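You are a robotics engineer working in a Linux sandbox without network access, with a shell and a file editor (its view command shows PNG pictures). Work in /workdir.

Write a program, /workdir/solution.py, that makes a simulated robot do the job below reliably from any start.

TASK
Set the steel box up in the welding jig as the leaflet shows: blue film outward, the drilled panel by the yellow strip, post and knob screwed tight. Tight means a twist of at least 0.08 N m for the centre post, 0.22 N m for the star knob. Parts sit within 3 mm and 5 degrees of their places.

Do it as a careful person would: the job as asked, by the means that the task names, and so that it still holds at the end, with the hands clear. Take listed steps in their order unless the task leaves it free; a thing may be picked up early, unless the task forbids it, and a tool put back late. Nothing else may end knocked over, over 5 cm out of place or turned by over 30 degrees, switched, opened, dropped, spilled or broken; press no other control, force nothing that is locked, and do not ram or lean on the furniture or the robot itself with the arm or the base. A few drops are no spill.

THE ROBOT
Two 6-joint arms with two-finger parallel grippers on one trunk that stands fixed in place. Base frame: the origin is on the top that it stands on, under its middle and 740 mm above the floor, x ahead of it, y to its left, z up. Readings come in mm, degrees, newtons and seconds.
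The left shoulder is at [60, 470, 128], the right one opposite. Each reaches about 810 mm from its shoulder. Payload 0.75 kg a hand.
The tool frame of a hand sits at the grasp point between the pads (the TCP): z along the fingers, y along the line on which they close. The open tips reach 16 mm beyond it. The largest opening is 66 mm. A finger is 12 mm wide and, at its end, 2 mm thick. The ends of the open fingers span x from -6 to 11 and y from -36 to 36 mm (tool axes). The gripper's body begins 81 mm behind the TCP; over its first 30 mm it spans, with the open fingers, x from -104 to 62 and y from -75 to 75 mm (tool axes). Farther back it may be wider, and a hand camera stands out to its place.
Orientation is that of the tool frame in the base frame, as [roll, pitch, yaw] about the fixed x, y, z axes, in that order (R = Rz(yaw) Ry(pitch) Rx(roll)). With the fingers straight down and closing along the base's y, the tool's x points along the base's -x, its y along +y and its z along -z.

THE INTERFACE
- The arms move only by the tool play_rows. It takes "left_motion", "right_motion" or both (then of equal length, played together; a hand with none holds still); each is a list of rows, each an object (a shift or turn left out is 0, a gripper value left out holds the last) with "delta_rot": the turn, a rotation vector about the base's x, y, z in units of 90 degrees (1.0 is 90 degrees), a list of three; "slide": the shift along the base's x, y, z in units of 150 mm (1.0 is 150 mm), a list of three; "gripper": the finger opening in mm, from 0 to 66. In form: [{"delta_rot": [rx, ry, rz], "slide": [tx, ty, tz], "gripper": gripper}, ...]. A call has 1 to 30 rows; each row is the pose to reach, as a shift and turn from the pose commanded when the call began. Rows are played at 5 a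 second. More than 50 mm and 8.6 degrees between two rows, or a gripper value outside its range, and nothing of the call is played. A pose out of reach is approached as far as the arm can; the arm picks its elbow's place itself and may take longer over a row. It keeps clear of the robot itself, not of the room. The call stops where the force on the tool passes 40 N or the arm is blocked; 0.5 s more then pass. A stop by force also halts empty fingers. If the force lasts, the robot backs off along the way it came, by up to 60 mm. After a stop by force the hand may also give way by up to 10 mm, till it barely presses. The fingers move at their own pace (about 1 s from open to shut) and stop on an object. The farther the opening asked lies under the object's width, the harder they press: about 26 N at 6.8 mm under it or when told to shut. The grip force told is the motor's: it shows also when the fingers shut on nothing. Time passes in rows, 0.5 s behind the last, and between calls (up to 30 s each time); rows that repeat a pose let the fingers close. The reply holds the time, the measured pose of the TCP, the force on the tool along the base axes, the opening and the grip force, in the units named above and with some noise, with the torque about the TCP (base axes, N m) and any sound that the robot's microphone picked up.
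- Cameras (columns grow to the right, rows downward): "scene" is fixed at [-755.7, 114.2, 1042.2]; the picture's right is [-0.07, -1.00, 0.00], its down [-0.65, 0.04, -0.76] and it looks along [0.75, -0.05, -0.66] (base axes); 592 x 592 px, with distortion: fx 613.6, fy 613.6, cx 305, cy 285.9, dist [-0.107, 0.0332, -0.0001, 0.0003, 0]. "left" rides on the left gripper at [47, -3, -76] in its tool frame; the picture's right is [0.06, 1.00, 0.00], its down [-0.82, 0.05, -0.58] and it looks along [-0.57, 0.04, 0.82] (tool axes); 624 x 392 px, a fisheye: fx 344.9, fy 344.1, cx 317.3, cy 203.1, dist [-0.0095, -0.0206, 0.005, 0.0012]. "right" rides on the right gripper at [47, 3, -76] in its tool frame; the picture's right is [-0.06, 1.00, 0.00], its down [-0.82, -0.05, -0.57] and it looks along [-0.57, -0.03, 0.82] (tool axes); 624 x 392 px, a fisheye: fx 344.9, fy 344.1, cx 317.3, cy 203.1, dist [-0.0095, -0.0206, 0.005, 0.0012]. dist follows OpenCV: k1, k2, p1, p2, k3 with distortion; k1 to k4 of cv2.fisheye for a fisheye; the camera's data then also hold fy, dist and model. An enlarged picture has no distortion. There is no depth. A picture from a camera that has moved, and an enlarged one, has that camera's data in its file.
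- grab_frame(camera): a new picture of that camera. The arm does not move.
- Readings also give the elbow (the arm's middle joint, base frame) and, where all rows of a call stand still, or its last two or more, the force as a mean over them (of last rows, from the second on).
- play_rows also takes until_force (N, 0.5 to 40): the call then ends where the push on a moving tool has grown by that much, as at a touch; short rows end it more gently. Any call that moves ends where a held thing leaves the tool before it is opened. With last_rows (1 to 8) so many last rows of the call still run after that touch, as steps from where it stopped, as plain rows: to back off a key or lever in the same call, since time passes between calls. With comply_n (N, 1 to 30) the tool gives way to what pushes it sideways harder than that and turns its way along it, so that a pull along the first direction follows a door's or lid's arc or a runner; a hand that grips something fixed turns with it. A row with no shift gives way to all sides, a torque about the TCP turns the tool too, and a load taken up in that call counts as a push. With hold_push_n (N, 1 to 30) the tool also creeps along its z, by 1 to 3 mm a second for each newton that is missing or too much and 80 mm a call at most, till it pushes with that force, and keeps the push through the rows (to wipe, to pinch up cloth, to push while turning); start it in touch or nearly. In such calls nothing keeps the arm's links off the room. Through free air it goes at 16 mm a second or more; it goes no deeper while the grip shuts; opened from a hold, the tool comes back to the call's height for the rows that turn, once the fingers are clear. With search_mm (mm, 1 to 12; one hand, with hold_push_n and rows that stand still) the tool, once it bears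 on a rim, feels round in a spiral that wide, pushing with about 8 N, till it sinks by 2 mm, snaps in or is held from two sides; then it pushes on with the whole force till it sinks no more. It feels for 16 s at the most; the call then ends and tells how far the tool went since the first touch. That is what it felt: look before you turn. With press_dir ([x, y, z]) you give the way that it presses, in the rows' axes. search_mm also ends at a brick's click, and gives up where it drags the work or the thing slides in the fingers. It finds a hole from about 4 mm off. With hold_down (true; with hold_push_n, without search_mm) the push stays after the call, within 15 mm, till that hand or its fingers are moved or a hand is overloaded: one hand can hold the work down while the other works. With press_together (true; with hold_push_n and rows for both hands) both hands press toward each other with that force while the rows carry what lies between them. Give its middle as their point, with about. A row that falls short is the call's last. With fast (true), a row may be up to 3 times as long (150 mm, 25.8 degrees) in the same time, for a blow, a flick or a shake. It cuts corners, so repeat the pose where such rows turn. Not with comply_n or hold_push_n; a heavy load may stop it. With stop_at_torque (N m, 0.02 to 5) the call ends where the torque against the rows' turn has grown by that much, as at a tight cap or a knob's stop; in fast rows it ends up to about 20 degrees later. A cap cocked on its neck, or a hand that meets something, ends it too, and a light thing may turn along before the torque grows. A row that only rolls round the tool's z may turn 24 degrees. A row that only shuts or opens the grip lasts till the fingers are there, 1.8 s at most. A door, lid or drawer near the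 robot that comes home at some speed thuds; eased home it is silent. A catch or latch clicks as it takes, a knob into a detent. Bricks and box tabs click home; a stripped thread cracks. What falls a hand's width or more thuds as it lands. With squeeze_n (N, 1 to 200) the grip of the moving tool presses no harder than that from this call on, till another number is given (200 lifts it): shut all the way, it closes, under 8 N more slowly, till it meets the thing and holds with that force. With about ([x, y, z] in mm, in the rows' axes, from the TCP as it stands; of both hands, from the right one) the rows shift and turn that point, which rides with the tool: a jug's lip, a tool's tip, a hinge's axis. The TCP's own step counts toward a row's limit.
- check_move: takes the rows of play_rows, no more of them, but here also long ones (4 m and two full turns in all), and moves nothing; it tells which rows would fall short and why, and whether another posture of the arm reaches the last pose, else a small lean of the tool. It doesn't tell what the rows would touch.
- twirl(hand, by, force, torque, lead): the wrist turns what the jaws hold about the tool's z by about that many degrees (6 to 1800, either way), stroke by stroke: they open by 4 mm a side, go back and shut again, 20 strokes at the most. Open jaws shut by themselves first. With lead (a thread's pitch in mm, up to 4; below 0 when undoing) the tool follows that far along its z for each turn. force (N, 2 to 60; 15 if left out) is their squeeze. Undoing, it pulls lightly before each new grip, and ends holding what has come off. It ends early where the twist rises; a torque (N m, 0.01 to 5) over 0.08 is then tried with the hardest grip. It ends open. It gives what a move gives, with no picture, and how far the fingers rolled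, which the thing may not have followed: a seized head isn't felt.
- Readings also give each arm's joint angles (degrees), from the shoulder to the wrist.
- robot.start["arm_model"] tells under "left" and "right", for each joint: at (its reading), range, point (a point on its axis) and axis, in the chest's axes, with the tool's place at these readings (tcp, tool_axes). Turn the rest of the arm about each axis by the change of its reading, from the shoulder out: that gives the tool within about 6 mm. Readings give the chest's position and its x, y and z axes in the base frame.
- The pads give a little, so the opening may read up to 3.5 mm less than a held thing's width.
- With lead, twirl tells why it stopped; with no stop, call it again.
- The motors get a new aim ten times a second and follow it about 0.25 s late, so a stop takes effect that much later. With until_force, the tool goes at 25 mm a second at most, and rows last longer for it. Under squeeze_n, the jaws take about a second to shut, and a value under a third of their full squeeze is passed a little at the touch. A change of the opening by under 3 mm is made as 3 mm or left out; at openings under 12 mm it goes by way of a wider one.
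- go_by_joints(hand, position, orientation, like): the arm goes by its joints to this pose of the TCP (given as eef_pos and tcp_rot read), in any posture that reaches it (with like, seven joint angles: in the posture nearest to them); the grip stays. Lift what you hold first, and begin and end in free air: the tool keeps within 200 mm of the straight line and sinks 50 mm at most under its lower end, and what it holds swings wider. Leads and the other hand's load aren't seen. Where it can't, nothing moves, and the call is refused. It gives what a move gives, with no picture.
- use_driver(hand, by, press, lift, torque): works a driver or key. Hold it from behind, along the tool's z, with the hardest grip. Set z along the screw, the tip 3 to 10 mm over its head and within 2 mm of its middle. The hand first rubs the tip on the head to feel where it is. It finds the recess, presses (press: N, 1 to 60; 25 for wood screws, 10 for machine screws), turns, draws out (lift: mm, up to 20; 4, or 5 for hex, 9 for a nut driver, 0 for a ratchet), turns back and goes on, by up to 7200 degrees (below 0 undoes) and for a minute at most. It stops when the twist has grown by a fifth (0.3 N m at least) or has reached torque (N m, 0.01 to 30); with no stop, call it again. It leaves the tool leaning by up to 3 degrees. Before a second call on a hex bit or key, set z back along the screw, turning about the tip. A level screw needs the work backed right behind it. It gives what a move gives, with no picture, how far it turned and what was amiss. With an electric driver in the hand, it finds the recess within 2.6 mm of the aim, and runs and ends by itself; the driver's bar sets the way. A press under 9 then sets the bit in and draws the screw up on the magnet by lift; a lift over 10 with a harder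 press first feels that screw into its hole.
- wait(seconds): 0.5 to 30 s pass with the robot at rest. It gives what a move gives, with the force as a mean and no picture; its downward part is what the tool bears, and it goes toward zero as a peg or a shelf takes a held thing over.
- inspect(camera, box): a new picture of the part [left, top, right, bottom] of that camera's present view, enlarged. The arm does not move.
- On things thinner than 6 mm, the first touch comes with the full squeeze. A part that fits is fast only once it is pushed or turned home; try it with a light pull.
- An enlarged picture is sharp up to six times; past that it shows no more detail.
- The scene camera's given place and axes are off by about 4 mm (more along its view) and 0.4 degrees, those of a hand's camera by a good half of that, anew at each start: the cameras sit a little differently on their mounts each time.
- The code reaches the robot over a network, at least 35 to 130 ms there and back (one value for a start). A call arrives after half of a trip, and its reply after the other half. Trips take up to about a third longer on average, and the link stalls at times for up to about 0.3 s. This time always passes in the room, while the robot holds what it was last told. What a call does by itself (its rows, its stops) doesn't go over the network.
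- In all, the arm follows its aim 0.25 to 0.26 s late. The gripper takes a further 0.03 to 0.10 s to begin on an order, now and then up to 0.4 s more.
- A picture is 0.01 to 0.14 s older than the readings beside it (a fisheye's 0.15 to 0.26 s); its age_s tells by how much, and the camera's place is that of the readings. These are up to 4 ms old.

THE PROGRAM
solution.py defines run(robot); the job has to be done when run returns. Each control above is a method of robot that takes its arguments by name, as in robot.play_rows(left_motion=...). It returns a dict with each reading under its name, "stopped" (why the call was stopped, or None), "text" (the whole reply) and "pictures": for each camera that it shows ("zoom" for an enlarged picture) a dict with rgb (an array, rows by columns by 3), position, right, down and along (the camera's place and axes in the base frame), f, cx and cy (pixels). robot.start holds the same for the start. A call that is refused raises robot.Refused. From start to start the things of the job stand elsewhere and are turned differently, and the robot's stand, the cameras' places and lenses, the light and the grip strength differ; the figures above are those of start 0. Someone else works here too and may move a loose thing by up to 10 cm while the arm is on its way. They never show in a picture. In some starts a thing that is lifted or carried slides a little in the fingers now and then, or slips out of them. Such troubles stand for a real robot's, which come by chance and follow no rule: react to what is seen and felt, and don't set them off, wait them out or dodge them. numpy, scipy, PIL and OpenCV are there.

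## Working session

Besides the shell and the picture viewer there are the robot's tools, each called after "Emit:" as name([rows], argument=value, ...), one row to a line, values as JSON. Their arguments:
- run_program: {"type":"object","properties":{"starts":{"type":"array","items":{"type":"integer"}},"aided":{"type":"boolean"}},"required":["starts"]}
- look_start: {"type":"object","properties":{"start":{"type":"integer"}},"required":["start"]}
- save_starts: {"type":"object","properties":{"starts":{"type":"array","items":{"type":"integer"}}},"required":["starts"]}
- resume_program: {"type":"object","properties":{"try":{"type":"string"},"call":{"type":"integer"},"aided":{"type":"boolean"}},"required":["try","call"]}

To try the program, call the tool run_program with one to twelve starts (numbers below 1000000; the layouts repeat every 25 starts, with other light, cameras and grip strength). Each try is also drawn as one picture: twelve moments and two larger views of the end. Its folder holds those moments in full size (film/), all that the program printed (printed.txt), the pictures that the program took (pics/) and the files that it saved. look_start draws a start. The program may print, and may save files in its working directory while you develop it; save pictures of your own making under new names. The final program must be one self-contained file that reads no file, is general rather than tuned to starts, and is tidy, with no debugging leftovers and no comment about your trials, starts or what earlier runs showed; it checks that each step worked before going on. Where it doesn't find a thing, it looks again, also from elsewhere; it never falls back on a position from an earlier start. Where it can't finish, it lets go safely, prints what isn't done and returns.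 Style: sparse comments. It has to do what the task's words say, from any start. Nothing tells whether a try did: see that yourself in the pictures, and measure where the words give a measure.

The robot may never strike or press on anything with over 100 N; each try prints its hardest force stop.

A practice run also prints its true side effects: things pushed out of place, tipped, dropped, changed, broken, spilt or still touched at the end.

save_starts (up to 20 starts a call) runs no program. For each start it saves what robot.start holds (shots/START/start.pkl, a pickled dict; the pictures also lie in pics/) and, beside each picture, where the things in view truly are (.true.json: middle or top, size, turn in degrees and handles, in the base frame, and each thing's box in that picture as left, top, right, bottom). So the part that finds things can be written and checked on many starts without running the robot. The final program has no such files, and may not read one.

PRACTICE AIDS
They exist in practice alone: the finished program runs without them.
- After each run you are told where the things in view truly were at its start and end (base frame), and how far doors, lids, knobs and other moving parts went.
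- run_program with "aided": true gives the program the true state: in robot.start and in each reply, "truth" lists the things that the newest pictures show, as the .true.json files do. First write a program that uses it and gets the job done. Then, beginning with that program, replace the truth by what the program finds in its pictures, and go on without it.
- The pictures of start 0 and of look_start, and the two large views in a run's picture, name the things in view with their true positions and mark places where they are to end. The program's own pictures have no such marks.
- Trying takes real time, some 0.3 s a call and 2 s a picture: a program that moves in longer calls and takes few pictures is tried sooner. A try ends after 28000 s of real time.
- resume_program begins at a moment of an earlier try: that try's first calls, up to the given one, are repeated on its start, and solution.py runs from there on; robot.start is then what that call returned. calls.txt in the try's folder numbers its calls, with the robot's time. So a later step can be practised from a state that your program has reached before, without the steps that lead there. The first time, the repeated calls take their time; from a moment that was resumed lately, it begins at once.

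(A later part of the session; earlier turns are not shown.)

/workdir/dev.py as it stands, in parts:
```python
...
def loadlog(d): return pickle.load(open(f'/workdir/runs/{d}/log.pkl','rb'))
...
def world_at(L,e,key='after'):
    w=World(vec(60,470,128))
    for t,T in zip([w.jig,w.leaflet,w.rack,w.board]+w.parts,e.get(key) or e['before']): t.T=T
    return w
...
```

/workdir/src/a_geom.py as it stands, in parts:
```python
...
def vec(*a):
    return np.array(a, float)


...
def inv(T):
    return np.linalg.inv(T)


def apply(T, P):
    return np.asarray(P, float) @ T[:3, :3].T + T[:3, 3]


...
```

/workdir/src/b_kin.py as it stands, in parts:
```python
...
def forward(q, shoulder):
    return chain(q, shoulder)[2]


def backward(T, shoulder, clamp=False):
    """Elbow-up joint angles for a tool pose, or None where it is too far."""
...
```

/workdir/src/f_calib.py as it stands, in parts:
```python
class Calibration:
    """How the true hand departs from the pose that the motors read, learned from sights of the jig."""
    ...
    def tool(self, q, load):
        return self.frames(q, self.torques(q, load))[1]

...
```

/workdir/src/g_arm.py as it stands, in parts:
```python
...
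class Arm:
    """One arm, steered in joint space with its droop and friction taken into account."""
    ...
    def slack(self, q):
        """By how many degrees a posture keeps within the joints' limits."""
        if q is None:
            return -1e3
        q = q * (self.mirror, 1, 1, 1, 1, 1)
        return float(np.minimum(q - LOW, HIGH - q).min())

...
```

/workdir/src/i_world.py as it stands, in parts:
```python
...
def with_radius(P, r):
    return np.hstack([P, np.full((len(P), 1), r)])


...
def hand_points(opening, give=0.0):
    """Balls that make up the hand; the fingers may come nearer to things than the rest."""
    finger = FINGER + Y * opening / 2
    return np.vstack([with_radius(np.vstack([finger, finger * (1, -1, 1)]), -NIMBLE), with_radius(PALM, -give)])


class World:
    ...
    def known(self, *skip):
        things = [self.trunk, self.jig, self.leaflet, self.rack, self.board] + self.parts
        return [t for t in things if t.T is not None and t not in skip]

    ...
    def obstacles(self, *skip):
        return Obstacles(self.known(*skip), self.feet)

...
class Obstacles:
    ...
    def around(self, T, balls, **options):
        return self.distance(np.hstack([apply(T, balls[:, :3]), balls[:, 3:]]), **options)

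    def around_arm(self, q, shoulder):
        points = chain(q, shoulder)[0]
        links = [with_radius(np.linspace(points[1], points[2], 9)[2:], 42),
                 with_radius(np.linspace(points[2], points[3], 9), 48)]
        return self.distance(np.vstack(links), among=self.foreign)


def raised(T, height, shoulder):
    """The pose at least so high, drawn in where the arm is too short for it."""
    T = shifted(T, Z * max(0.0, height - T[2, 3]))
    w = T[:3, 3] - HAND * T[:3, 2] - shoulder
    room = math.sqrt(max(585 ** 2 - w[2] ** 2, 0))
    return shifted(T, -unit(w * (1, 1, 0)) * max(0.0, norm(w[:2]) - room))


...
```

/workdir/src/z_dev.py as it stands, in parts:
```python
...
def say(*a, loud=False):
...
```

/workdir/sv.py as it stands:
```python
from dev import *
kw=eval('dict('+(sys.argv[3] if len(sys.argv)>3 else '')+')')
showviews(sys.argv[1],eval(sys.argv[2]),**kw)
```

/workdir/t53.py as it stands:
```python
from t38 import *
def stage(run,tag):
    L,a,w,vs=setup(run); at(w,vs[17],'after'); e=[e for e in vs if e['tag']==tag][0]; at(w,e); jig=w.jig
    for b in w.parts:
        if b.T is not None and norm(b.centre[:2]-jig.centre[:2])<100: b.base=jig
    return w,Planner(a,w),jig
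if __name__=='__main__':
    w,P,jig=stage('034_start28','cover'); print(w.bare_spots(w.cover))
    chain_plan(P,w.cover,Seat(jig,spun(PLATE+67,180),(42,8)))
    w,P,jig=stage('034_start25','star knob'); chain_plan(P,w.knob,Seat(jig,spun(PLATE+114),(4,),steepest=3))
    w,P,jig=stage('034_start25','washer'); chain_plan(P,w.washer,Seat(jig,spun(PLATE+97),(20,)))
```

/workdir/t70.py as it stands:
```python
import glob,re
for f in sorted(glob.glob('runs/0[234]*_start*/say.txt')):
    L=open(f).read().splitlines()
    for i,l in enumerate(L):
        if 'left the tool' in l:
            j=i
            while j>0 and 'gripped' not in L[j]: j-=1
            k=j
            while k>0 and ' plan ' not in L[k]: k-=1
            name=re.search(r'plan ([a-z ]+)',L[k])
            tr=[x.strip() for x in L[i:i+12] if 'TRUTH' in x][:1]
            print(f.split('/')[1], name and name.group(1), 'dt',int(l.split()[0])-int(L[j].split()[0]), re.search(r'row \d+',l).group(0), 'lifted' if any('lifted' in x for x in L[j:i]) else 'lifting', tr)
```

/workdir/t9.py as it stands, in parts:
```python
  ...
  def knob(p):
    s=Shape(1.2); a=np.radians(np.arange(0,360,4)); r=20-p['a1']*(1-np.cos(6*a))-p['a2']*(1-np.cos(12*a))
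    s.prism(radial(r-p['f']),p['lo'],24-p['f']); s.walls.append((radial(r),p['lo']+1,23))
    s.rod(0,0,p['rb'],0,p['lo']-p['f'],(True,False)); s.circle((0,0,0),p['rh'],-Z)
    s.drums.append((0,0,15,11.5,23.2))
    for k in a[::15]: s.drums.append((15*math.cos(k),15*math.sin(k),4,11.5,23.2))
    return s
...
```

```bash
cd /workdir; sed -n '/^1150/,/^1262/p' runs/043_start46/say.txt | cut -c1-220 | head -50; grep -n "^11[4-9][0-9] " runs/043_start46/say.txt | head -3; echo; awk '$1>=1140 && $1<=1262 || $1=="TRUTH" && f; $1>=1140 && $1+0>0{f=1}' runs/043_start46/say.txt | cut -c1-220 | head -60
```

```text
673:1155 v145 review star knob(703,201,17.6 t90 y-167) 0.90 146 [-0.2 -1.6 -2.0 0.2 0.1 -0.2]
674:1155 v145 review leaflet(553,33,131.0 t0 y-135) 0.00 0 [-227.0 -145.4 -1.8 0.0 0.0 0.0]
675:1155 v145 go 1

1155 v145 review star knob(703,201,17.6 t90 y-167) 0.90 146 [-0.2 -1.6 -2.0 0.2 0.1 -0.2]
1155 v145 review leaflet(553,33,131.0 t0 y-135) 0.00 0 [-227.0 -145.4 -1.8 0.0 0.0 0.0]
1155 v145 go 1
1173 v146 review star knob(704,199,15.9 t90 y-167) 0.75 140 [0.1 -0.1 1.6 -0.0 -1.5 0.3]
1173 v146 review peg board(714,343,3.8 t0 y71) 0.94 122 [-2.5 -1.0 -0.7 -0.4 -0.1 -0.1]
1173 v146 TROUBLE the star knob cannot be taken where it lies
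1173 v146 recover 65.90 False
1200 v146 go 1
1203 v147 go 1
1207 v148 go 1
1212 v149 found star knob(700,211,17.6 t90 y12)
1212 v149 plan star knob(700,211,17.6 t90 y12) cost 10.9 width 19 opening 28 lean 55 BOLD 2.7 [-8.2 75.9 25.4 -57.2 62.9 83.7]
1212 v149 go 1
1232 v150 review star knob(700,211,17.6 t90 y12) 0.79 204 [1.4 -1.6 1.6 -0.2 0.9 -0.1]
1232 v150 review leaflet(553,33,131.0 t0 y-135) 0.67 35 [-3.3 2.2 -0.1 -0.4 -0.2 1.1]
1240 v150 creep -2.44 -2.24 [0.9 2.4 1.3 -2.0 0.7 -1.6]
1241 v150 creep 0.76 0.91 [0.1 -0.5 -2.3 0.8 1.2 -2.7]
1247 v150 at grip [0.7 0.4 3.9 0.1 0.4 -0.6]
1249 v150 gripped 19.20 [2.0 0.9 3.6 0.3 0.0 -0.4]
1250 v150 lifted [0.5 -1.1 -1.2 -0.3 -0.2 -0.3] 19.20
1250 v150 no way
1250 v150 TROUBLE there is no way to the place of the star knob
1252 v150 recover 19.20 True
1253 v151 in hand star knob 0.69 82 [-0.7 0.6 -0.1 2.1 -0.4 1.4]
1253 v151 no way
1253 v151 TROUBLE there is no way to the place of the star knob
1256 v151 recover 19.20 True
1257 v152 in hand star knob 0.68 81 [-0.1 0.1 0.1 0.4 -0.1 0.3]
1257 v152 no way
1257 v152 TROUBLE there is no way to the place of the star knob
1260 v152 recover 19.20 True
1261 v153 in hand star knob 0.71 84 [-0.1 0.1 0.1 -0.1 -0.0 -0.0]
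1261 v153 no way
1261 v153 TROUBLE there is no way to the place of the star knob
```

```bash
cd /workdir; cat > lg.py <<'E'
import sys
a,b=map(float,sys.argv[2:4]); on=False
for l in open(f'/workdir/runs/{sys.argv[1]}/say.txt'):
    w=l.split()
    if w and w[0].isdigit(): on=a<=int(w[0])<=b
    if on and not any(k in l for k in sys.argv[4:]): print(l.rstrip()[:210])
E
python3 lg.py 043_start53 505 560
```

```text
506 v54 creep 2.09 6.53 [-0.1 0.7 -2.5 0.2 -0.2 -0.3]
507 v54 creep 3.25 6.75 [-0.3 1.0 -2.5 0.2 -0.1 -0.3]
   HELD drilled side panel [244.0 251.0 56.0] y-135 t1
507 v55 anchor 0.86 774 [-0.4 0.9 0.1 -0.1 -0.2 0.1]
   HELD drilled side panel [244.0 251.0 56.0] y-135 t1
507 v56 afar 0.91 1170 [0.6 0.3 -2.3 0.2 0.1 -0.1]
507 v56 in hand drilled panel 0.92 331 [0.5 0.2 1.1 1.0 -0.0 0.1]
507 v56 landed 1.50 [0.1 0.0 0.6 0.8 0.2 0.2]
   TRUTH drilled side panel [244.0 252.0 56.0] y-135 t0
512 v57 anchor 0.85 1003 [-0.5 0.5 0.4 -0.2 -0.1 0.0]
512 v58 afar 0.93 1446 [1.4 0.3 -1.6 0.2 -0.0 -0.1]
512 v58 check drilled panel 0.97 396 [0.6 -0.1 0.0 -0.0 0.1 0.3] loose 0.96 396 [0.7 -0.2 -0.1 -0.1 0.2 0.3]
512 v58 MOUNTED drilled panel
512 v58 plan long panel(458,566,44.8 t0 y167) cost 1.1 width 2 opening 18 lean 0  [13.2 26.8 86.9 0.4 65.5 25.0]
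512 v58 go 1
518 v59 rack 0.80 513 [-0.1 -0.1 0.0 0.1 -0.1 -0.1]
518 v59 review long panel(458,566,44.9 t0 y167) 0.88 82 [-0.1 0.0 -0.0 -0.1 -0.0 0.3]
522 v59 creep 0.02 -0.21 [-0.2 0.2 -0.8 0.1 0.4 -0.1]
523 v59 creep 1.80 0.43 [-1.2 0.1 -1.3 0.3 -0.2 -0.1]
524 v59 at grip [0.1 0.5 0.1 0.4 -0.7 0.1]
526 v59 gripped 1.30 [-1.3 -0.0 0.2 0.4 -0.4 -0.1]
527 v59 lifted [-0.9 -0.3 -0.7 -0.1 0.3 -0.5] 1.30
527 v59 go 3
530 v59 REPLY stopped in row 9 (left hand): the held thing left the tool; the commanded pose is now the measured one stopped in row 9 (left hand): the held thing left the tool; the commanded pose is now the mea
530 v59 TROUBLE the arm was stopped on its way
533 v59 recover 12.00 False
535 v59 go 1
   TRUTH short side panel [442.0 478.0 45.0] y-13 t4
   TRUTH long side panel [476.0 452.0 41.0] y-14 t30
537 v60 go 1
541 v61 go 1
546 v62 rack 0.78 839 [-1.0 -0.9 0.4 -0.3 0.4 -0.2]
546 v62 go 1
551 v63 go 1
554 v64 go 1
560 v65 rack 0.80 855 [-0.1 0.0 -0.3 -0.2 0.1 0.0]
560 v65 go 1
```

View /workdir/runs/043_start53/film.png

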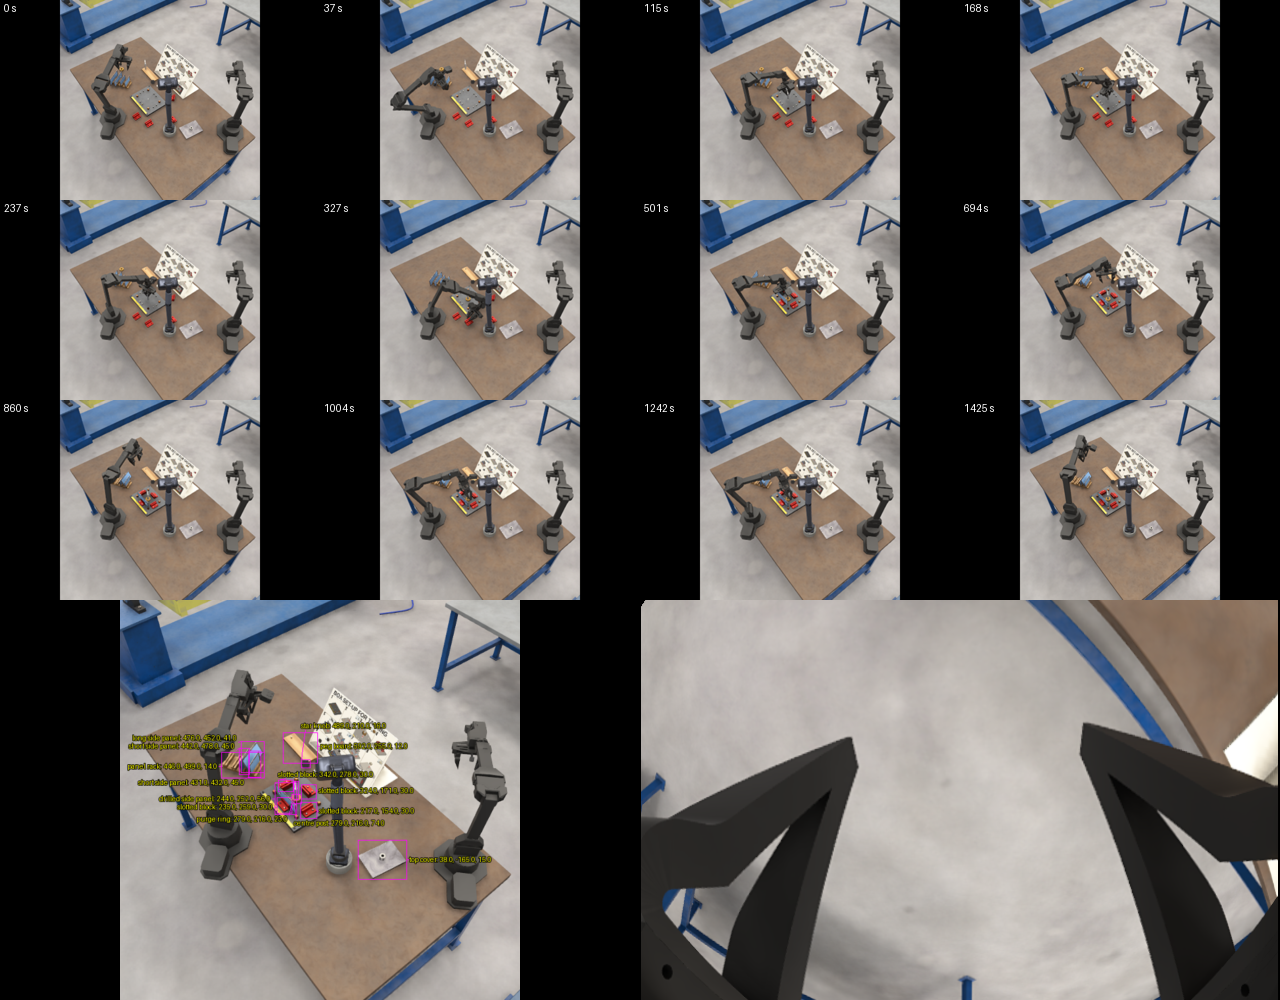

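```bash
cd /workdir; python3 sv.py 043_start53 "[60,61,62,63]" "cols=2,plain=True"; sed -n '/^def make_panel/,/^def make_cover/p;/^def make_rack/,/^def /p' src/d_parts.py; grep -n "RACK_SLOTS =" src/*; cat src/c_shape.py
```

```text
def make_panel(half, drilled=False):
    """The blue film faces +y."""
    s = Shape(2.5)
    s.box((-half, -1, 0), (half, 1, 70))
    s.loop(rectangle(27.5, half - 7.7, (35, 0)), 1, (Z, X, Y))
    for x in (-45, 45) * drilled:
        for side in (-1, 1):
            s.circle((x, side, 35), 10, Y * side)
    return s


def make_rack():
def make_rack():
    s = Shape(3.0)
    s = Shape(3.0)
    s.box((-90, -40, 0), (90, 40, 10))
    s.box((-90, -40, 0), (90, 40, 10))
    for x in RACK_SLOTS:
    for x in RACK_SLOTS:
        for rib in (x - 6.5, x + 6.5):
        for rib in (x - 6.5, x + 6.5):
            s.box((rib - 4.3, -40, 10), (rib + 4.3, 40, 28), foot=False)
            s.box((rib - 4.3, -40, 10), (rib + 4.3, 40, 28), foot=False)
    return s
    return s




def make_board():
def make_board():
    s = Shape(3.0)
    s.box((-100, -32, 0), (100, 32, 12))
    return s


def make_leaflet():
    """A sheet that leans back on its stand; the print faces -y."""
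    s = Shape(8.0)
    face = pose((0, -22, 132), rot(X * 60))
    s.loop(rectangle(210, 150) + (0, face[:3, 1] @ face[:3, 3]), face[:3, 2] @ face[:3, 3], face[:3, :3].T)
    s.slabs += [(face @ pose(-2 * Z), vec(210, 151, 2)), (pose((0, 70, 130)), vec(210, 26, 130))]
    s.boxes.append((vec(-210, -92, 0), vec(210, 96, 4)))
    return s
src/d_parts.py:6:RACK_SLOTS = (-69, -23, 23, 69)


def radial(radii):
    a = np.arange(len(radii)) * 2 * np.pi / len(radii)
    return radii[:, None] * np.stack([np.cos(a), np.sin(a)], 1)


class Shape:
    """Sampled edges and solid pieces of a part, in its own frame."""

    def __init__(self, step=2.5, is_round=False):
        self.step, self.round = step, is_round
        self.edges = np.zeros((0, 13))
        self.walls, self.boxes, self.slabs, self.drums = [], [], [], []

    def add(self, P, along, n1, n2, hollow):
        cols = [np.broadcast_to(v, P.shape) for v in (P, along, n1, n2)]
        self.edges = np.vstack([self.edges, np.hstack(cols + [np.full((len(P), 1), hollow)])])

    def line(self, a, b, n1, n2=None, hollow=False):
        a, b = vec(*a), vec(*b)
        n = max(1, round(norm(b - a) / self.step))
        self.add(a + np.outer((np.arange(n) + 0.5) / n, b - a), unit(b - a), n1, n1 if n2 is None else n2, hollow)

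    def circle(self, c, r, face=Z, side=0, hollow=False):
        n = max(10, round(2 * np.pi * r / self.step))
        u = X if abs(face[0]) < 0.5 else Y
        a = np.arange(n) * 2 * np.pi / n
        out = np.outer(np.cos(a), u) + np.outer(np.sin(a), np.cross(face, u))
        self.add(vec(*c) + r * out, np.cross(face, out), face, out * side if side else face, hollow)

    def loop(self, outline, level, axes=(X, Y, Z)):
        """A figure drawn on a face."""
        P = np.array(outline, float) @ np.array(axes[:2]) + axes[2] * level
        for a, b in zip(P, np.roll(P, -1, 0)):
            self.line(a, b, axes[2])

    def prism(self, outline, lo, hi, axes=(X, Y, Z), ends=(True, True)):
        """An anticlockwise outline drawn out along the third axis."""
        P = np.array(outline, float) @ np.array(axes[:2])
        w = axes[2]
        sides = unit(np.roll(P, -1, 0) - P)
        normals = np.cross(sides, w)
        for i, p in enumerate(P):
            bend = np.cross(sides[i - 1], sides[i]) @ w
            if abs(bend) > 0.5:
                self.line(p + w * lo, p + w * hi, normals[i - 1], normals[i], bend < 0)
            for level, n, wanted in zip((lo, hi), (-w, w), ends):
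                if wanted:
                    self.line(p + w * level, P[(i + 1) % len(P)] + w * level, n, normals[i])

    def box(self, lo, hi, foot=True):
        self.prism([(lo[0], lo[1]), (hi[0], lo[1]), (hi[0], hi[1]), (lo[0], hi[1])], lo[2], hi[2], ends=(foot, True))
        self.boxes.append((vec(*lo), vec(*hi)))

    def rod(self, x, y, r, lo, hi, ends=(True, True)):
        self.walls.append((radial(np.full(48, r)) + (x, y), lo, hi))
        self.drums.append((x, y, r, lo, hi))
        for level, n, wanted in zip((lo, hi), (-Z, Z), ends):
            if wanted:
                self.circle((x, y, level), r, n, 1)

    def solids(self):
        """Each solid piece's pose, half sizes and whether it is round."""
        return ([(pose((lo + hi) / 2), (hi - lo) / 2, False) for lo, hi in self.boxes]
                + [(T, half, False) for T, half in self.slabs]
                + [(pose((x, y, (lo + hi) / 2)), vec(r, r, (hi - lo) / 2), True) for x, y, r, lo, hi in self.drums])

    def bounds(self):
        """A ball round the solid pieces."""
        centre = np.mean([T[:3, 3] for T, _, _ in self.solids] or [0 * Z], 0)
        return centre, max([norm(T[:3, 3] - centre) + norm(half) for T, half, _ in self.solids], default=0)

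    def skin(self, step):
        """Points on the faces of the solid pieces."""
        points = []
        for T, half, is_round in self.solids:
            grid = np.stack(np.meshgrid(*[np.linspace(-1, 1, 1 + math.ceil(2 * h / step)) for h in half]), -1)
            P = grid[np.abs(grid).max(-1) > 0.999]
            if is_round:
                P[:, :2] = unit(P[:, :2]) * np.abs(P[:, :2]).max(1, keepdims=True)
            points.append(apply(T, P * half))
        return np.vstack(points)

    def hides(self, P, eye, grow=-0.25):
        """Which of the points the solid pieces hide from the eye."""
        hidden = np.zeros(len(P), bool)
        centre, radius = self.bounds
        if not (np.linalg.norm(np.cross(unit(P - eye), centre - eye), axis=1) < radius + 2 * grow).any():
            return hidden
        for T, half, is_round in self.solids:
            Q, D, half = (P - T[:3, 3]) @ T[:3, :3], (eye - P) @ T[:3, :3], half + grow
            D[np.abs(D) < 1e-6] = 1e-6
            a, b = (-half - Q) / D, (half - Q) / D
            if is_round:
                flat = (D[:, :2] ** 2).sum(1)
                mid = -(Q * D)[:, :2].sum(1) / flat
                span = np.sqrt(np.maximum(mid ** 2 - ((Q[:, :2] ** 2).sum(1) - half[0] ** 2) / flat, 0))
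                a[:, :2], b[:, :2] = (mid - span)[:, None], (mid + span)[:, None]
            hidden |= np.maximum(np.minimum(a, b).max(1), 0) < np.minimum(np.maximum(a, b).min(1), 1)
        return hidden

    def seen_from(self, eye):
        """Visible edge points and their directions."""
        E = self.edges
        to_eye = unit(eye - E[:, :3])
        a, b = (to_eye * E[:, 6:9]).sum(1), (to_eye * E[:, 9:12]).sum(1)
        keep = np.where(E[:, 12] > 0, np.minimum(a, b) > 0.1, np.maximum(a, b) > 0.03)
        P, D = [E[keep, :3]], [E[keep, 3:6]]
        for ring, lo, hi in self.walls:
            ahead = np.roll(ring, -1, 0)
            along, to_eye = ahead - np.roll(ring, 1, 0), eye[:2] - ring
            facing = along[:, 0] * to_eye[:, 1] - along[:, 1] * to_eye[:, 0]
            after = np.roll(facing, -1)
            n = max(1, round((hi - lo) / self.step))
            for k in np.flatnonzero(facing * after < 0):
                p = ring[k] + (ahead[k] - ring[k]) * facing[k] / (facing[k] - after[k])
                P.append(vec(*p, lo) + np.outer((np.arange(n) + 0.5) * (hi - lo) / n, Z))
                D.append(np.tile(Z, (n, 1)))
        P, D = np.vstack(P), np.vstack(D)
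        keep = ~self.hides(P, eye)
        return P[keep], D[keep]
```

View /tmp/a.png

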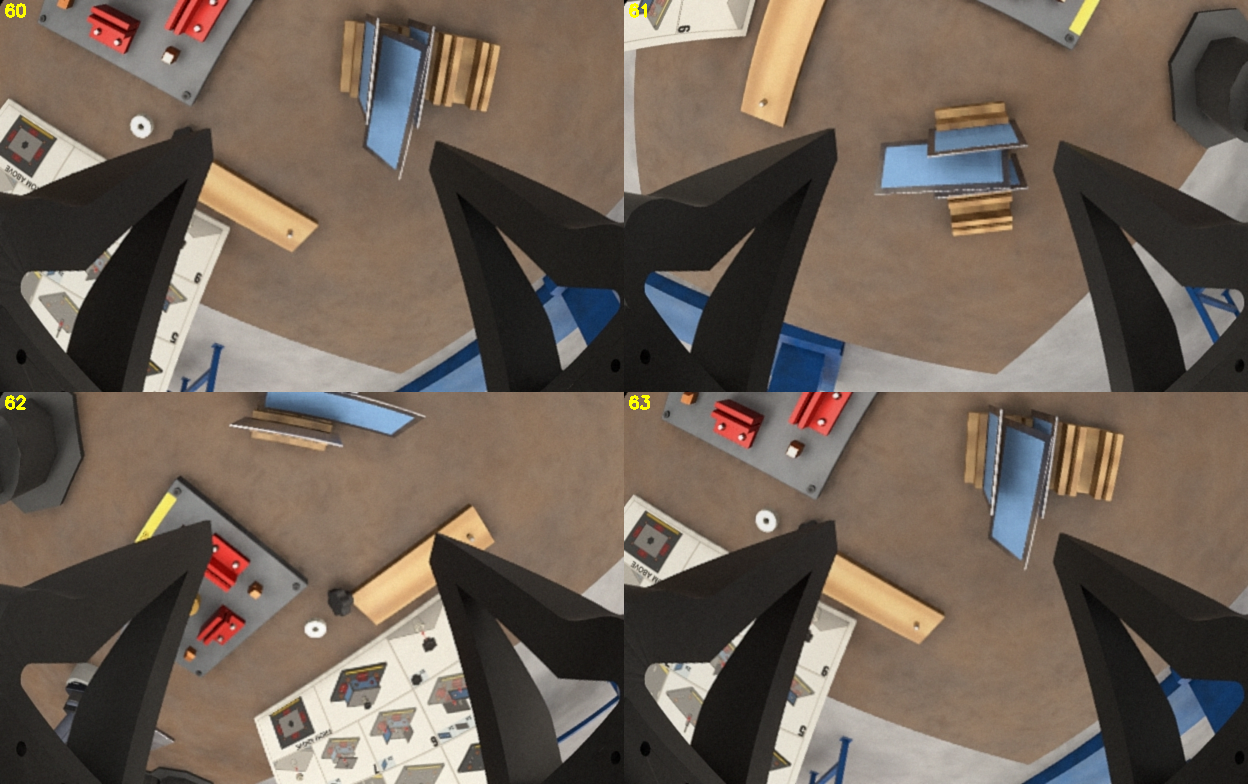

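```bash
cd /workdir; python3 t70.py | awk '{print $0}' | cut -c1-150 | tail -48; cat t66.py | head -40
```

```text
024_start2 purge ring dt 2 row 5 lifting []
025_start0 drilled panel dt 1 row 5 lifting []
025_start2 short panel dt 1 row 5 lifting []
025_start2 short panel dt 2 row 5 lifting []
026_start2 slotted block dt 5 row 7 lifted []
027_start0 slotted block dt 5 row 12 lifted ['TRUTH slotted block [345.0 227.0 37.0] y44 t90']
028_start0 slotted block dt 7 row 24 lifted ['TRUTH slotted block [353.0 286.0 37.0] y135 t90']
028_start0 slotted block dt 3 row 6 lifted []
028_start2 purge ring dt 1 row 5 lifting ['TRUTH purge ring [596.0 296.0 19.0] y19 t0']
028_start2 purge ring dt 1 row 5 lifting ['TRUTH purge ring [596.0 298.0 19.0] y20 t0']
028_start2 purge ring dt 2 row 5 lifting ['TRUTH purge ring [597.0 297.0 19.0] y24 t0']
030_start18 slotted block dt 4 row 5 lifted ['TRUTH slotted block [121.0 301.0 14.0] y-61 t0']
030_start18 slotted block dt 9 row 3 lifted ['TRUTH slotted block [280.0 279.0 37.0] y-143 t24']
030_start6 slotted block dt 4 row 6 lifted ['TRUTH slotted block [292.0 7.0 14.0] y158 t0']
033_start12 slotted block dt 4 row 8 lifted ['TRUTH slotted block [85.0 288.0 14.0] y-76 t0']
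033_start12 short panel dt 1 row 5 lifting []
033_start15 drilled panel dt 1 row 5 lifting []
033_start19 slotted block dt 4 row 4 lifted ['TRUTH slotted block [73.0 183.0 14.0] y138 t0']
034_start12 purge ring dt 1 row 5 lifting ['TRUTH purge ring [469.0 316.0 7.0] y134 t0']
034_start12 slotted block dt 2 row 5 lifting ['TRUTH slotted block [88.0 290.0 14.0] y-78 t0']
034_start25 cover dt 4 row 5 lifted ['TRUTH top cover [155.0 -86.0 15.0] y-30 t0']
034_start30 slotted block dt 2 row 5 lifting ['TRUTH slotted block [-17.0 149.0 14.0] y-146 t0']
034_start7 slotted block dt 4 row 5 lifted ['TRUTH slotted block [131.0 117.0 14.0] y-107 t0']
035_start34 washer dt 7 row 18 lifted ['TRUTH thrust washer [470.0 227.0 5.0] y-129 t0']
035_start38 slotted block dt 1 row 5 lifting ['TRUTH slotted block [110.0 13.0 14.0] y-143 t0']
035_start42 slotted block dt 4 row 5 lifted ['TRUTH slotted block [340.0 488.0 14.0] y-9 t0']
037_start24 slotted block dt 4 row 11 lifted ['TRUTH slotted block [210.0 41.0 30.0] y40 t0']
037_start32 slotted block dt 1 row 5 lifting []
038_start24 slotted block dt 3 row 4 lifted ['TRUTH slotted block [113.0 -23.0 14.0] y102 t0']
040_start24 purge ring dt 3 row 5 lifted ['TRUTH purge ring [720.0 362.0 7.0] y54 t0']
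041_start75 long panel dt 2 row 5 lifting ['TRUTH long side panel [494.0 513.0 45.0] y-62 t2']
041_start75 star knob dt 7 row 22 lifted ['TRUTH star knob [203.0 -25.0 12.0] y45 t180']
041_start77 slotted block dt 2 row 5 lifting ['TRUTH slotted block [254.0 3.0 14.0] y-142 t0']
041_start78 slotted block dt 3 row 5 lifted ['TRUTH slotted block [103.0 0.0 14.0] y35 t0']
041_start79 slotted block dt 5 row 9 lifted ['TRUTH slotted block [138.0 113.0 14.0] y-176 t0']
041_start79 short panel dt 4 row 7 lifted ['TRUTH short side panel [421.0 464.0 29.0] y-16 t90']
041_start83 short panel dt 2 row 5 lifting ['TRUTH short side panel [351.0 472.0 45.0] y-46 t4']
041_start84 purge ring dt 2 row 5 lifting []
041_start84 slotted block dt 5 row 11 lifted ['TRUTH slotted block [257.0 217.0 37.0] y-76 t90']
041_start87 slotted block dt 17 row 3 lifted ['TRUTH slotted block [358.0 207.0 30.0] y46 t0']
042_start89 cover dt 1 row 5 lifting []
042_start92 short panel dt 1 row 5 lifting []
043_start52 slotted block dt 3 row 4 lifted ['TRUTH slotted block [151.0 330.0 14.0] y-53 t0']
043_start53 long panel dt 4 row 9 lifted ['TRUTH short side panel [442.0 478.0 45.0] y-13 t4']
043_start92 slotted block dt 8 row 4 lifted ['TRUTH slotted block [358.0 206.0 30.0] y46 t0']
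from t53 import *
w,P,jig=stage('038_start21','star knob')
e=[e for e in loadlog('038_start21')['log'] if e['kind']=='view'][104]; at(w,e,'after')
chain_plan(P,w.knob,Seat(jig,spun(PLATE+114),(4,),steepest=3))
```

```bash
cd /workdir; python3 lg.py 043_start46 760 945 creep anchor afar " go " | head -120
```

```text
   HELD short side panel [257.0 194.0 148.0] y-46 t0
762 v83 in hand short panel 0.74 170 [0.9 -0.0 -0.6 0.6 -0.2 -0.0]
   HELD short side panel [261.0 196.0 82.0] y-45 t1
   HELD short side panel [261.0 196.0 82.0] y-45 t1
772 v85 in hand short panel 0.80 150 [0.1 0.3 1.2 0.8 -0.2 0.1]
780 v85 at gate 23 0 0 [0.2 -0.3 -0.0 0.1 0.5 -0.2]
   TRUTH long side panel [350.0 215.0 56.0] y47 t0
   HELD short side panel [262.0 195.0 56.0] y-43 t1
   HELD short side panel [262.0 195.0 56.0] y-43 t1
784 v87 in hand short panel 0.83 120 [-0.8 0.1 -0.7 -0.2 -0.8 -1.1]
784 v87 landed -0.30 [-2.6 0.0 -0.1 -0.8 -0.1 1.7]
789 v87 recover 1.50 True
   HELD short side panel [263.0 195.0 147.0] y-44 t2
792 v88 in hand short panel 0.76 63 [0.1 -0.3 0.1 -2.0 0.1 0.8]
   HELD short side panel [258.0 196.0 148.0] y-45 t0
   HELD short side panel [257.0 196.0 148.0] y-45 t0
794 v90 in hand short panel 0.83 183 [0.8 -0.0 -0.6 1.3 -0.1 0.1]
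   HELD short side panel [260.0 197.0 81.0] y-45 t1
   HELD short side panel [260.0 197.0 81.0] y-45 t1
802 v92 in hand short panel 0.79 143 [0.1 0.1 0.4 0.2 -0.2 -0.3]
802 v92 at gate 23 0 0 [0.2 0.2 0.9 -0.5 0.5 -0.2]
   HELD short side panel [261.0 196.0 60.0] y-45 t6
   HELD short side panel [261.0 196.0 60.0] y-45 t6
809 v94 in hand short panel 0.84 83 [-1.1 -0.1 0.2 -0.7 5.2 0.2]
809 v94 landed 4.00 [2.6 -0.4 4.2 -1.7 -5.1 0.2]
813 v94 recover 1.50 True
   HELD short side panel [261.0 197.0 148.0] y-45 t7
816 v95 in hand short panel 0.72 44 [0.0 -0.1 0.0 -0.0 0.1 0.1]
   HELD short side panel [258.0 195.0 148.0] y-45 t2
   HELD short side panel [258.0 195.0 148.0] y-45 t2
818 v97 in hand short panel 0.76 171 [-0.0 0.1 -0.9 0.5 0.8 -0.2]
   HELD short side panel [261.0 196.0 82.0] y-45 t2
   HELD short side panel [261.0 196.0 82.0] y-45 t2
829 v99 in hand short panel 0.78 187 [-0.8 0.2 1.9 1.6 1.9 0.0]
837 v99 at gate 23 0 0 [-0.1 -0.4 -0.4 -0.2 0.5 -0.1]
   HELD short side panel [262.0 195.0 60.0] y-44 t3
   HELD short side panel [262.0 195.0 60.0] y-44 t3
841 v101 in hand short panel 0.82 97 [0.4 0.0 -0.8 -0.9 -1.8 -1.1]
841 v101 landed 2.80 [-2.9 0.1 3.5 -1.6 1.5 1.5]
845 v101 recover 1.50 True
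   HELD short side panel [261.0 194.0 148.0] y-44 t3
849 v102 in hand short panel 0.85 67 [-0.0 -0.4 -0.0 -1.8 -0.0 1.5]
   HELD short side panel [473.0 431.0 140.0] y-42 t1
853 v103 in hand short panel 0.84 53 [-0.0 -0.1 -0.0 -0.0 -0.0 -0.2]
   HELD short side panel [473.0 430.0 66.0] y-43 t1
860 v104 in hand short panel 0.74 49 [-0.0 0.2 -0.0 -0.0 -0.0 -0.1]
864 v104 at gate 18 0 0 [-0.3 0.2 0.1 0.1 0.2 -0.1]
   HELD short side panel [474.0 430.0 45.0] y-42 t1
869 v105 in hand short panel 0.79 50 [-0.0 -0.1 -0.0 -0.0 -0.0 0.2]
869 v105 landed -0.20 [-0.1 -0.1 0.1 0.4 0.1 0.2]
874 v105 plan short panel(476,433,43.8 t1 y138) cost 1.1 width 2 opening 18 lean 0  [-5.1 28.4 84.4 -1.3 68.3 36.3]
   TRUTH short side panel [475.0 431.0 45.0] y-42 t4
876 v106 rack 0.68 459 [-0.3 0.0 -0.0 0.0 0.1 -0.0]
876 v106 review short panel(476,433,44.0 t1 y138) 0.81 122 [-0.5 0.7 0.0 3.4 0.0 -0.3]
885 v106 at grip [-0.8 -0.3 0.2 -0.1 -0.2 0.1]
886 v106 gripped 1.50 [-0.8 0.1 0.3 0.1 -0.2 0.0]
888 v106 lifted [1.7 0.0 -0.7 0.1 -0.2 -0.3] 1.50
   HELD short side panel [254.0 196.0 148.0] y-45 t0
   HELD short side panel [254.0 196.0 148.0] y-45 t0
892 v108 in hand short panel 0.82 188 [1.2 -0.0 -0.7 0.7 -0.1 0.0]
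   HELD short side panel [260.0 197.0 82.0] y-45 t1
   HELD short side panel [260.0 197.0 82.0] y-45 t1
907 v110 in hand short panel 0.81 136 [0.2 0.1 0.4 0.2 -0.3 -0.2]
907 v110 at gate 23 0 0 [0.1 0.1 -0.0 -0.2 0.7 -0.3]
   HELD short side panel [261.0 196.0 59.0] y-46 t6
   HELD short side panel [261.0 196.0 59.0] y-46 t6
914 v112 in hand short panel 0.74 114 [-0.8 0.1 0.6 0.7 5.7 1.2]
914 v112 landed 2.50 [3.9 0.9 2.3 -0.2 -5.7 -0.9]
918 v112 recover 1.50 True
   TRUTH drilled side panel [279.0 287.0 56.0] y-137 t0
   HELD short side panel [260.0 195.0 147.0] y-45 t5
922 v113 in hand short panel 0.61 93 [0.0 0.0 0.0 0.9 0.0 -0.9]
   HELD short side panel [259.0 194.0 148.0] y-45 t3
   HELD short side panel [259.0 194.0 148.0] y-45 t3
924 v115 in hand short panel 0.82 192 [-0.8 -0.3 -0.7 -1.6 -1.2 0.1]
   HELD short side panel [262.0 196.0 81.0] y-45 t2
   HELD short side panel [262.0 196.0 81.0] y-45 t2
932 v117 in hand short panel 0.78 135 [0.7 0.3 0.2 0.2 -0.1 -0.2]
932 v117 at gate 23 0 0 [0.3 -0.1 0.8 -0.4 0.4 -0.0]
   HELD short side panel [261.0 196.0 57.0] y-45 t2
   HELD short side panel [261.0 196.0 57.0] y-45 t2
939 v119 in hand short panel 0.76 109 [-1.1 0.1 0.2 -0.1 -0.0 -0.1]
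939 v119 landed 0.60 [-0.7 0.7 0.1 -0.8 -1.0 0.1]
   TRUTH short side panel [261.0 197.0 56.0] y-45 t0
```

```bash
cd /workdir; cat > t80.py <<'E'
import glob,re,numpy as np
rows=[]
for f in sorted(glob.glob('runs/03[5-9]*/say.txt')+glob.glob('runs/04*/say.txt')):
    L=open(f).read().splitlines()
    for i,l in enumerate(L):
        if 'at gate 23' in l:
            name=[k for k in L[max(0,i-4):i] if 'in hand' in k]
            if not name or 'short' not in name[-1]: continue
            cr=[];land=None
            for k in L[i+1:i+25]:
                if 'creep' in k: cr.append(list(map(float,k.split('[')[1][:-1].split())))
                if 'at gate' in k: break
                if 'landed' in k: land=list(map(float,k.split('[')[1][:-1].split())); j=L.index(k,i); break
            if land is None: continue
            bad='TROUBLE' in L[j+1]
            # along-panel direction is the base's (1,-1)/sqrt2
            u=np.array([1,-1])/2**.5
            rows.append((bad,f.split('/')[1],l.split()[0],[round(float(-np.dot(c[:2],u)),1) for c in cr],[round(float(np.dot(c[3:5],(u[1],-u[0]))),1) for c in cr],land))
print(len(rows),sum(r[0] for r in rows))
for r in rows:
    if r[0]: print(*r)
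print()
for r in rows[::6]:
    if not r[0]: print(*r)
E
python3 t80.py; sed -n '/^def make_jig/,/^def make_post/p;/^FEET/p;/^PINS/p' src/d_parts.py
```

```text
137 19
True 035_start29 632 [0.4, -0.4, -0.1] [0.8, 0.1, 0.1] [-0.3, 0.9, 7.8, -0.6, -0.1, 0.4]
True 035_start36 675 [0.3, 0.4, -0.6, -1.2] [1.0, 0.4, 0.8, -0.0] [4.4, 0.8, 4.9, -0.7, -3.8, -0.3]
True 037_start22 638 [0.6, 1.6, 1.4, 2.3] [1.3, -0.1, 0.8, 0.2] [-2.0, 0.2, 7.8, -0.7, -0.3, 1.0]
True 037_start32 744 [1.9, 0.1, -0.2] [0.3, -0.1, 0.0] [0.8, 0.6, 8.5, -1.3, 0.0, 0.3]
True 037_start39 627 [1.3, 0.3, -2.3] [0.9, 0.3, 1.3] [-0.8, 0.1, 5.6, -0.6, 2.3, 0.4]
True 038_start23 793 [1.1, -0.3, 4.3] [1.0, 0.7, -0.1] [-0.2, 0.7, 10.5, -0.2, -2.5, 0.8]
True 038_start23 819 [0.6, 0.8, 0.9, 1.2] [1.2, 1.8, 0.8, 0.8] [-2.4, 0.1, 9.5, 0.7, -0.4, 0.6]
True 040_start24 685 [0.4, 0.3, -1.2] [0.8, 0.1, 0.8] [0.8, -0.3, 6.8, -0.6, -1.0, 0.1]
True 041_start78 670 [0.3, 1.0, 1.8] [-0.1, 0.6, 0.4] [-2.2, 0.2, 9.0, -1.0, -0.2, 0.5]
True 041_start85 580 [0.9, -0.4, 0.4] [0.9, 0.4, 0.3] [-0.3, 0.4, 8.3, -0.7, -0.1, 0.2]
True 042_start95 646 [-0.7, 0.2, -1.1, 3.6] [0.5, 0.8, 0.4, 0.1] [1.7, -1.1, 2.9, -1.7, -5.5, 0.2]
True 043_start46 780 [-0.8, 0.0, 1.2, 0.6] [0.8, -0.1, -0.1, 0.8] [-2.6, 0.0, -0.1, -0.8, -0.1, 1.7]
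True 043_start46 802 [0.3, -0.4, 3.9] [0.8, 0.1, -0.1] [2.6, -0.4, 4.2, -1.7, -5.1, 0.2]
True 043_start46 837 [-0.7, 0.1, 0.3] [1.0, -0.0, 0.4] [-2.9, 0.1, 3.5, -1.6, 1.5, 1.5]
True 043_start46 907 [0.2, -0.9, 3.0] [0.5, 0.1, -0.0] [3.9, 0.9, 2.3, -0.2, -5.7, -0.9]
True 043_start92 708 [-0.2, 0.1, 0.4] [0.0, 0.8, 0.8] [-1.2, -0.4, 8.6, -0.7, -0.6, 1.0]
True 043_start92 740 [1.3, 1.3, 0.6] [-0.4, 0.4, 0.8] [-1.6, 0.3, 8.0, -0.7, 0.1, 1.1]
True 043_start92 781 [0.2, 1.5, 1.3, 1.8] [1.3, -0.2, 0.7, 0.1] [-2.0, -0.6, 8.1, -1.0, 0.1, 1.1]
True 043_start92 851 [0.1, 0.8, 0.8, -0.4, -0.4, -0.3] [0.9, 0.1, 0.2, 1.2, 1.2, 1.3] [-2.9, -0.5, 0.3, -0.1, 0.0, 1.4]

False 035_start27 608 [-0.2, -0.7, -0.1] [0.8, 0.1, 0.7] [0.1, -0.2, 0.0, -1.1, 0.7, 0.4]
False 035_start30 863 [-0.4, 0.6, 1.3, 1.3] [1.3, 0.4, 0.6, 0.1] [0.2, -0.0, 1.8, -0.8, -0.6, 0.7]
False 035_start34 728 [0.2, -1.1, -0.1] [0.8, 0.4, 0.9] [0.8, 0.2, 0.2, -1.0, 1.2, 0.4]
False 035_start38 583 [-1.1, 0.6, 0.6] [-0.2, 0.2, -0.5] [-0.1, -0.2, 0.8, -0.7, 0.5, 0.4]
False 035_start44 708 [-0.1, -1.0, 0.4, 0.6] [0.7, 0.2, 0.2, 0.7] [-0.7, -0.6, 0.3, -1.2, -0.7, 0.2]
False 037_start22 666 [-0.2, 0.5, -0.1, -0.1] [1.4, 0.6, 1.1, 0.8] [-1.0, 0.1, -0.2, -0.7, -0.7, 0.3]
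False 037_start32 765 [-0.1, -1.1, -0.1, -0.5] [1.0, 0.5, 0.6, 1.1] [-0.5, 0.6, 0.0, -0.7, 1.8, 0.1]
False 037_start39 710 [-0.2, 0.1, -0.8, 0.2] [1.1, 0.5, -0.4, -0.3] [0.7, 0.4, -0.5, -0.4, -0.1, 0.3]
False 037_start55 729 [-0.8, -0.7, -0.5] [1.6, 0.8, -0.2] [-0.2, -0.1, 0.3, -0.6, 0.8, 1.2]
False 038_start49 617 [0.8, -0.6, -0.5, -0.6, -0.6, -0.6, -0.6, -0.6, -0.6] [1.1, 0.6, 1.2, 1.5, 1.5, 1.5, 1.5, 1.5, 1.5] [0.9, -0.1, 0.5, -0.8, 1.6, 0.4]
False 040_start49 599 [0.3, 1.8, 1.0] [-0.2, 0.1, -0.4] [-1.1, -0.7, -0.4, -0.7, 0.4, 0.4]
False 041_start76 626 [-0.7, -0.2, 0.0] [-0.2, 0.7, 0.1] [-0.2, 0.3, 0.8, -0.4, 0.1, 0.1]
False 041_start78 762 [1.4, 1.5, 1.8, 0.8, 0.6] [-0.3, 0.2, -0.6, 0.0, 0.5] [0.7, -0.4, -0.0, -1.2, 0.3, 0.2]
False 041_start83 765 [0.8, 1.5, 0.8, 0.6] [0.9, 0.1, 0.8, 1.3] [-0.7, -0.0, 0.2, -1.0, -0.8, 0.1]
False 041_start86 616 [2.0, 0.4, -0.3] [0.7, 0.2, 1.1] [0.0, -0.3, 0.0, -1.1, -1.2, 0.6]
False 042_start89 637 [-0.2, 0.4, 0.1, 0.1] [1.1, 0.1, 0.9, 0.9] [-0.4, 0.7, 0.3, 0.3, -1.0, 0.2]
False 042_start93 632 [-0.6, -0.1, 0.1] [1.1, 0.3, 1.0] [-0.9, 0.2, 0.1, -1.1, 1.7, 0.7]
False 042_start95 729 [-0.4, -0.3, -0.2] [-0.4, 0.6, -0.1] [-0.0, -0.1, 0.1, -0.7, 0.3, 0.3]
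False 043_start45 662 [1.0, 0.1, -0.2] [0.8, 0.3, 1.1] [-0.9, -0.4, 0.8, -1.3, 0.5, 0.2]
False 043_start46 993 [0.1, 1.1, -0.9, -0.4, -0.1, 0.1, -0.1, -0.1, -0.0, -0.0] [0.3, 0.6, 0.2, 0.6, 0.6, 0.5, 0.6, 0.6, 0.6, 0.6] [0.9, -1.0, -0.1, -1.2, 0.9, 0.2]
False 043_start54 727 [0.1, -0.5, 0.2] [-0.2, 0.8, -0.1] [-0.5, 0.3, -0.3, -0.6, 0.2, 0.5]
FEET, PLATE = 4.0, 12.0
PINS = vec(97.0, 72.0)
def make_jig():
    s = Shape(3.0)
    s.box((-128.85, -103.7, 0), (128.85, 103.7, PLATE), foot=False)
    s.loop(rectangle(110.35, 7.25, (0, -96.15)), PLATE + 0.2)
    s.step = 1.8
    for a, b in ((1, 1), (1, -1), (-1, 1), (-1, -1)):
        s.rod(a * 119, b * 94, 4.85, PLATE, PLATE + 3.7)
        for x, y in ((a * 16, b * PINS[1]), (a * PINS[0], b * 16)):
            s.rod(x, y, 4, PLATE, PLATE + 12.5, (True, False))
            s.circle((x, y, PLATE + 15.85), 2.55)
        foot = rectangle(6.8, 6.8, (a * 82.5, b * 57.45))
        s.prism(foot, PLATE, PLATE + 12, ends=(True, False))
        s.boxes.append((vec(*foot[0], PLATE), vec(*foot[2], PLATE + 14)))
        s.loop(rectangle(5.1, 5.1, (a * 83.5, b * 58.45)), PLATE + 17.95)
    s.circle((0, 0, PLATE + 11), 3)
    return s


def make_hand(opening):
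    s = Shape()
    y = opening / 2
    s.boxes += [(vec(-8, -y - 8, -5), vec(12, y + 8, 16)), (vec(-22, -y - 27, -73), vec(26, y + 27, -5)),
                (vec(-30, -78, -105), vec(30, 78, -73)), (vec(-104, -25, -135), vec(63, 25, -75)),
                (vec(-40, -40, -240), vec(40, 40, -105))]
    return s


def make_fingertips(opening):
    s = Shape()
    for k in (1, -1):
        y = k * opening / 2
        for s.step, a, b in ((0.7, (6.7, y, 16), (-2.4, y, 16)), (0.15, (7.2, y + k * 0.25, 16), (7.2, y + k, 16)),
                             (1.5, (-3.45, y + k * 0.15, 14.2), (-9.5, y + k * 1.8, -5.6))):
            s.line(a, b, -Z)
    return s


def make_block():
    s = Shape(2.0)
    s.prism([(-20.5, 0), (20.5, 0), (20.5, 10), (-2.5, 10), (-2.5, 28), (-8.35, 28), (-10.15, 24.5), (-10.15, 5),
             (-12.85, 5), (-12.85, 24.5), (-14.65, 28), (-20.5, 28)], -28, 28, (Y, Z, X))
    s.boxes += [(vec(-28, y0, 0), vec(28, y1, z)) for y0, y1, z in (
        (-20.5, 20.5, 5), (-10.1, 20.5, 10), (-20.5, -14.65, 28), (-8.35, -2.5, 28), (-15, -12.9, 24), (-10.1, -8, 24))]
    for x in (-16, 16):
        s.circle((x, 9.55, 10), 4.5)
        s.circle((x, 9.55, 0), 4.5, -Z)
    return s


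def make_post():
```

```bash
cd /workdir; cat t53.py; cat > t81.py <<'E'
from t53 import *
L=loadlog('043_start46'); e=[e for e in L['log'] if e['kind']=='view'][151]
w=world_at(L,e); m=Calibration(vec(60,470,128)); m.x=L['x']; m.mount=L['mount']
arm=types.SimpleNamespace(model=m,shoulder=vec(60,470,128),load=0.04,mirror=1); arm.slack=lambda q: Arm.slack(arm,q)
q=e['q']; print(q); ob=w.obstacles(w.knob)
balls=np.vstack([hand_points(19.2),with_radius(apply(inv(e['G']),w.knob.skin),0)])
def cl(q):
    T=m.tool(q,.04); return vec(ob.around(T,balls),ob.around_arm(q,arm.shoulder),apply(T,balls[:,:3])[:,2].min()-28), [t.name for t in w.known(w.knob) if Obstacles([t],w.feet).around(T,balls,table=False)<14]
print(cl(q))
for h in (110,175,260,330):
    a=backward(raised(forward(q,arm.shoulder),h,arm.shoulder),arm.shoulder); print(h,a,arm.slack(a))
    for s in (.05,.1,.2,.3,.5,.75,1): print('   ',s,cl(q+(a-q)*s))
E
python3 t81.py
```

```text
from t38 import *
def stage(run,tag):
    L,a,w,vs=setup(run); at(w,vs[17],'after'); e=[e for e in vs if e['tag']==tag][0]; at(w,e); jig=w.jig
    for b in w.parts:
        if b.T is not None and norm(b.centre[:2]-jig.centre[:2])<100: b.base=jig
    return w,Planner(a,w),jig
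if __name__=='__main__':
    w,P,jig=stage('034_start28','cover'); print(w.bare_spots(w.cover))
    chain_plan(P,w.cover,Seat(jig,spun(PLATE+67,180),(42,8)))
    w,P,jig=stage('034_start25','star knob'); chain_plan(P,w.knob,Seat(jig,spun(PLATE+114),(4,),steepest=3))
    w,P,jig=stage('034_start25','washer'); chain_plan(P,w.washer,Seat(jig,spun(PLATE+97),(20,)))
[ -8.48  71.22  30.42 -57.33  61.6   82.49]
(array([ 6.75, 40.  , -2.05]), ['leaflet'])
110 [ -8.48  65.82  30.15 -54.95  64.76  77.23] 13.151731787632347
    0.05 (array([ 6.72, 40.  ,  0.8 ]), ['leaflet'])
    0.1 (array([ 7.55, 40.  ,  3.64]), ['leaflet'])
    0.2 (array([ 7.33, 40.  ,  9.31]), ['leaflet'])
    0.3 (array([ 7.07, 40.  , 14.98]), ['leaflet'])
    0.5 (array([ 7.45, 40.  , 26.25]), ['leaflet'])
    0.75 (array([ 3.04, 40.  , 40.26]), ['leaflet'])
    1 (array([-1.89, 40.  , 54.17]), ['leaflet'])
175 [ -8.48  59.3   30.15 -52.68  68.62  71.49] 13.151731787632347
    0.05 (array([ 7.76, 40.  ,  4.21]), ['leaflet'])
    0.1 (array([ 7.15, 40.  , 10.46]), ['leaflet'])
    0.2 (array([ 7.27, 40.  , 22.89]), ['leaflet'])
    0.3 (array([ 5.19, 40.  , 35.25]), ['leaflet'])
    0.5 (array([-1.72, 40.  , 59.73]), ['leaflet'])
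    0.75 (array([-1.96, 40.  , 89.86]), ['leaflet'])
    1 (array([ 12.57,  40.  , 119.4 ]), ['leaflet'])
260 [ -8.48  50.42  30.15 -50.33  74.15  64.16] 13.151731787632347
    0.05 (array([ 7.12, 40.  ,  8.96]), ['leaflet'])
    0.1 (array([ 7.23, 40.  , 19.9 ]), ['leaflet'])
    0.2 (array([ 1.76, 40.  , 41.6 ]), ['leaflet'])
    0.3 (array([-1.91, 40.  , 63.07]), ['leaflet'])
    0.5 (array([  3.99,  40.  , 105.19]), ['leaflet'])
    0.75 (array([ 37.29,  40.  , 156.11]), [])
    1 (array([ 40.  ,  40.  , 204.84]), [])
330 [ -8.48  42.61  30.15 -48.92  79.22  58.05] 13.151731787632155
    0.05 (array([ 6.73, 40.  , 13.2 ]), ['leaflet'])
    0.1 (array([ 6.81, 40.  , 28.33]), ['leaflet'])
    0.2 (array([-1.97, 40.  , 58.26]), ['leaflet'])
    0.3 (array([-1.89, 40.  , 87.69]), ['leaflet'])
    0.5 (array([ 28.43,  40.  , 144.85]), [])
    0.75 (array([ 40.  ,  40.  , 212.53]), [])
    1 (array([ 40.  ,  40.  , 275.33]), [])
```

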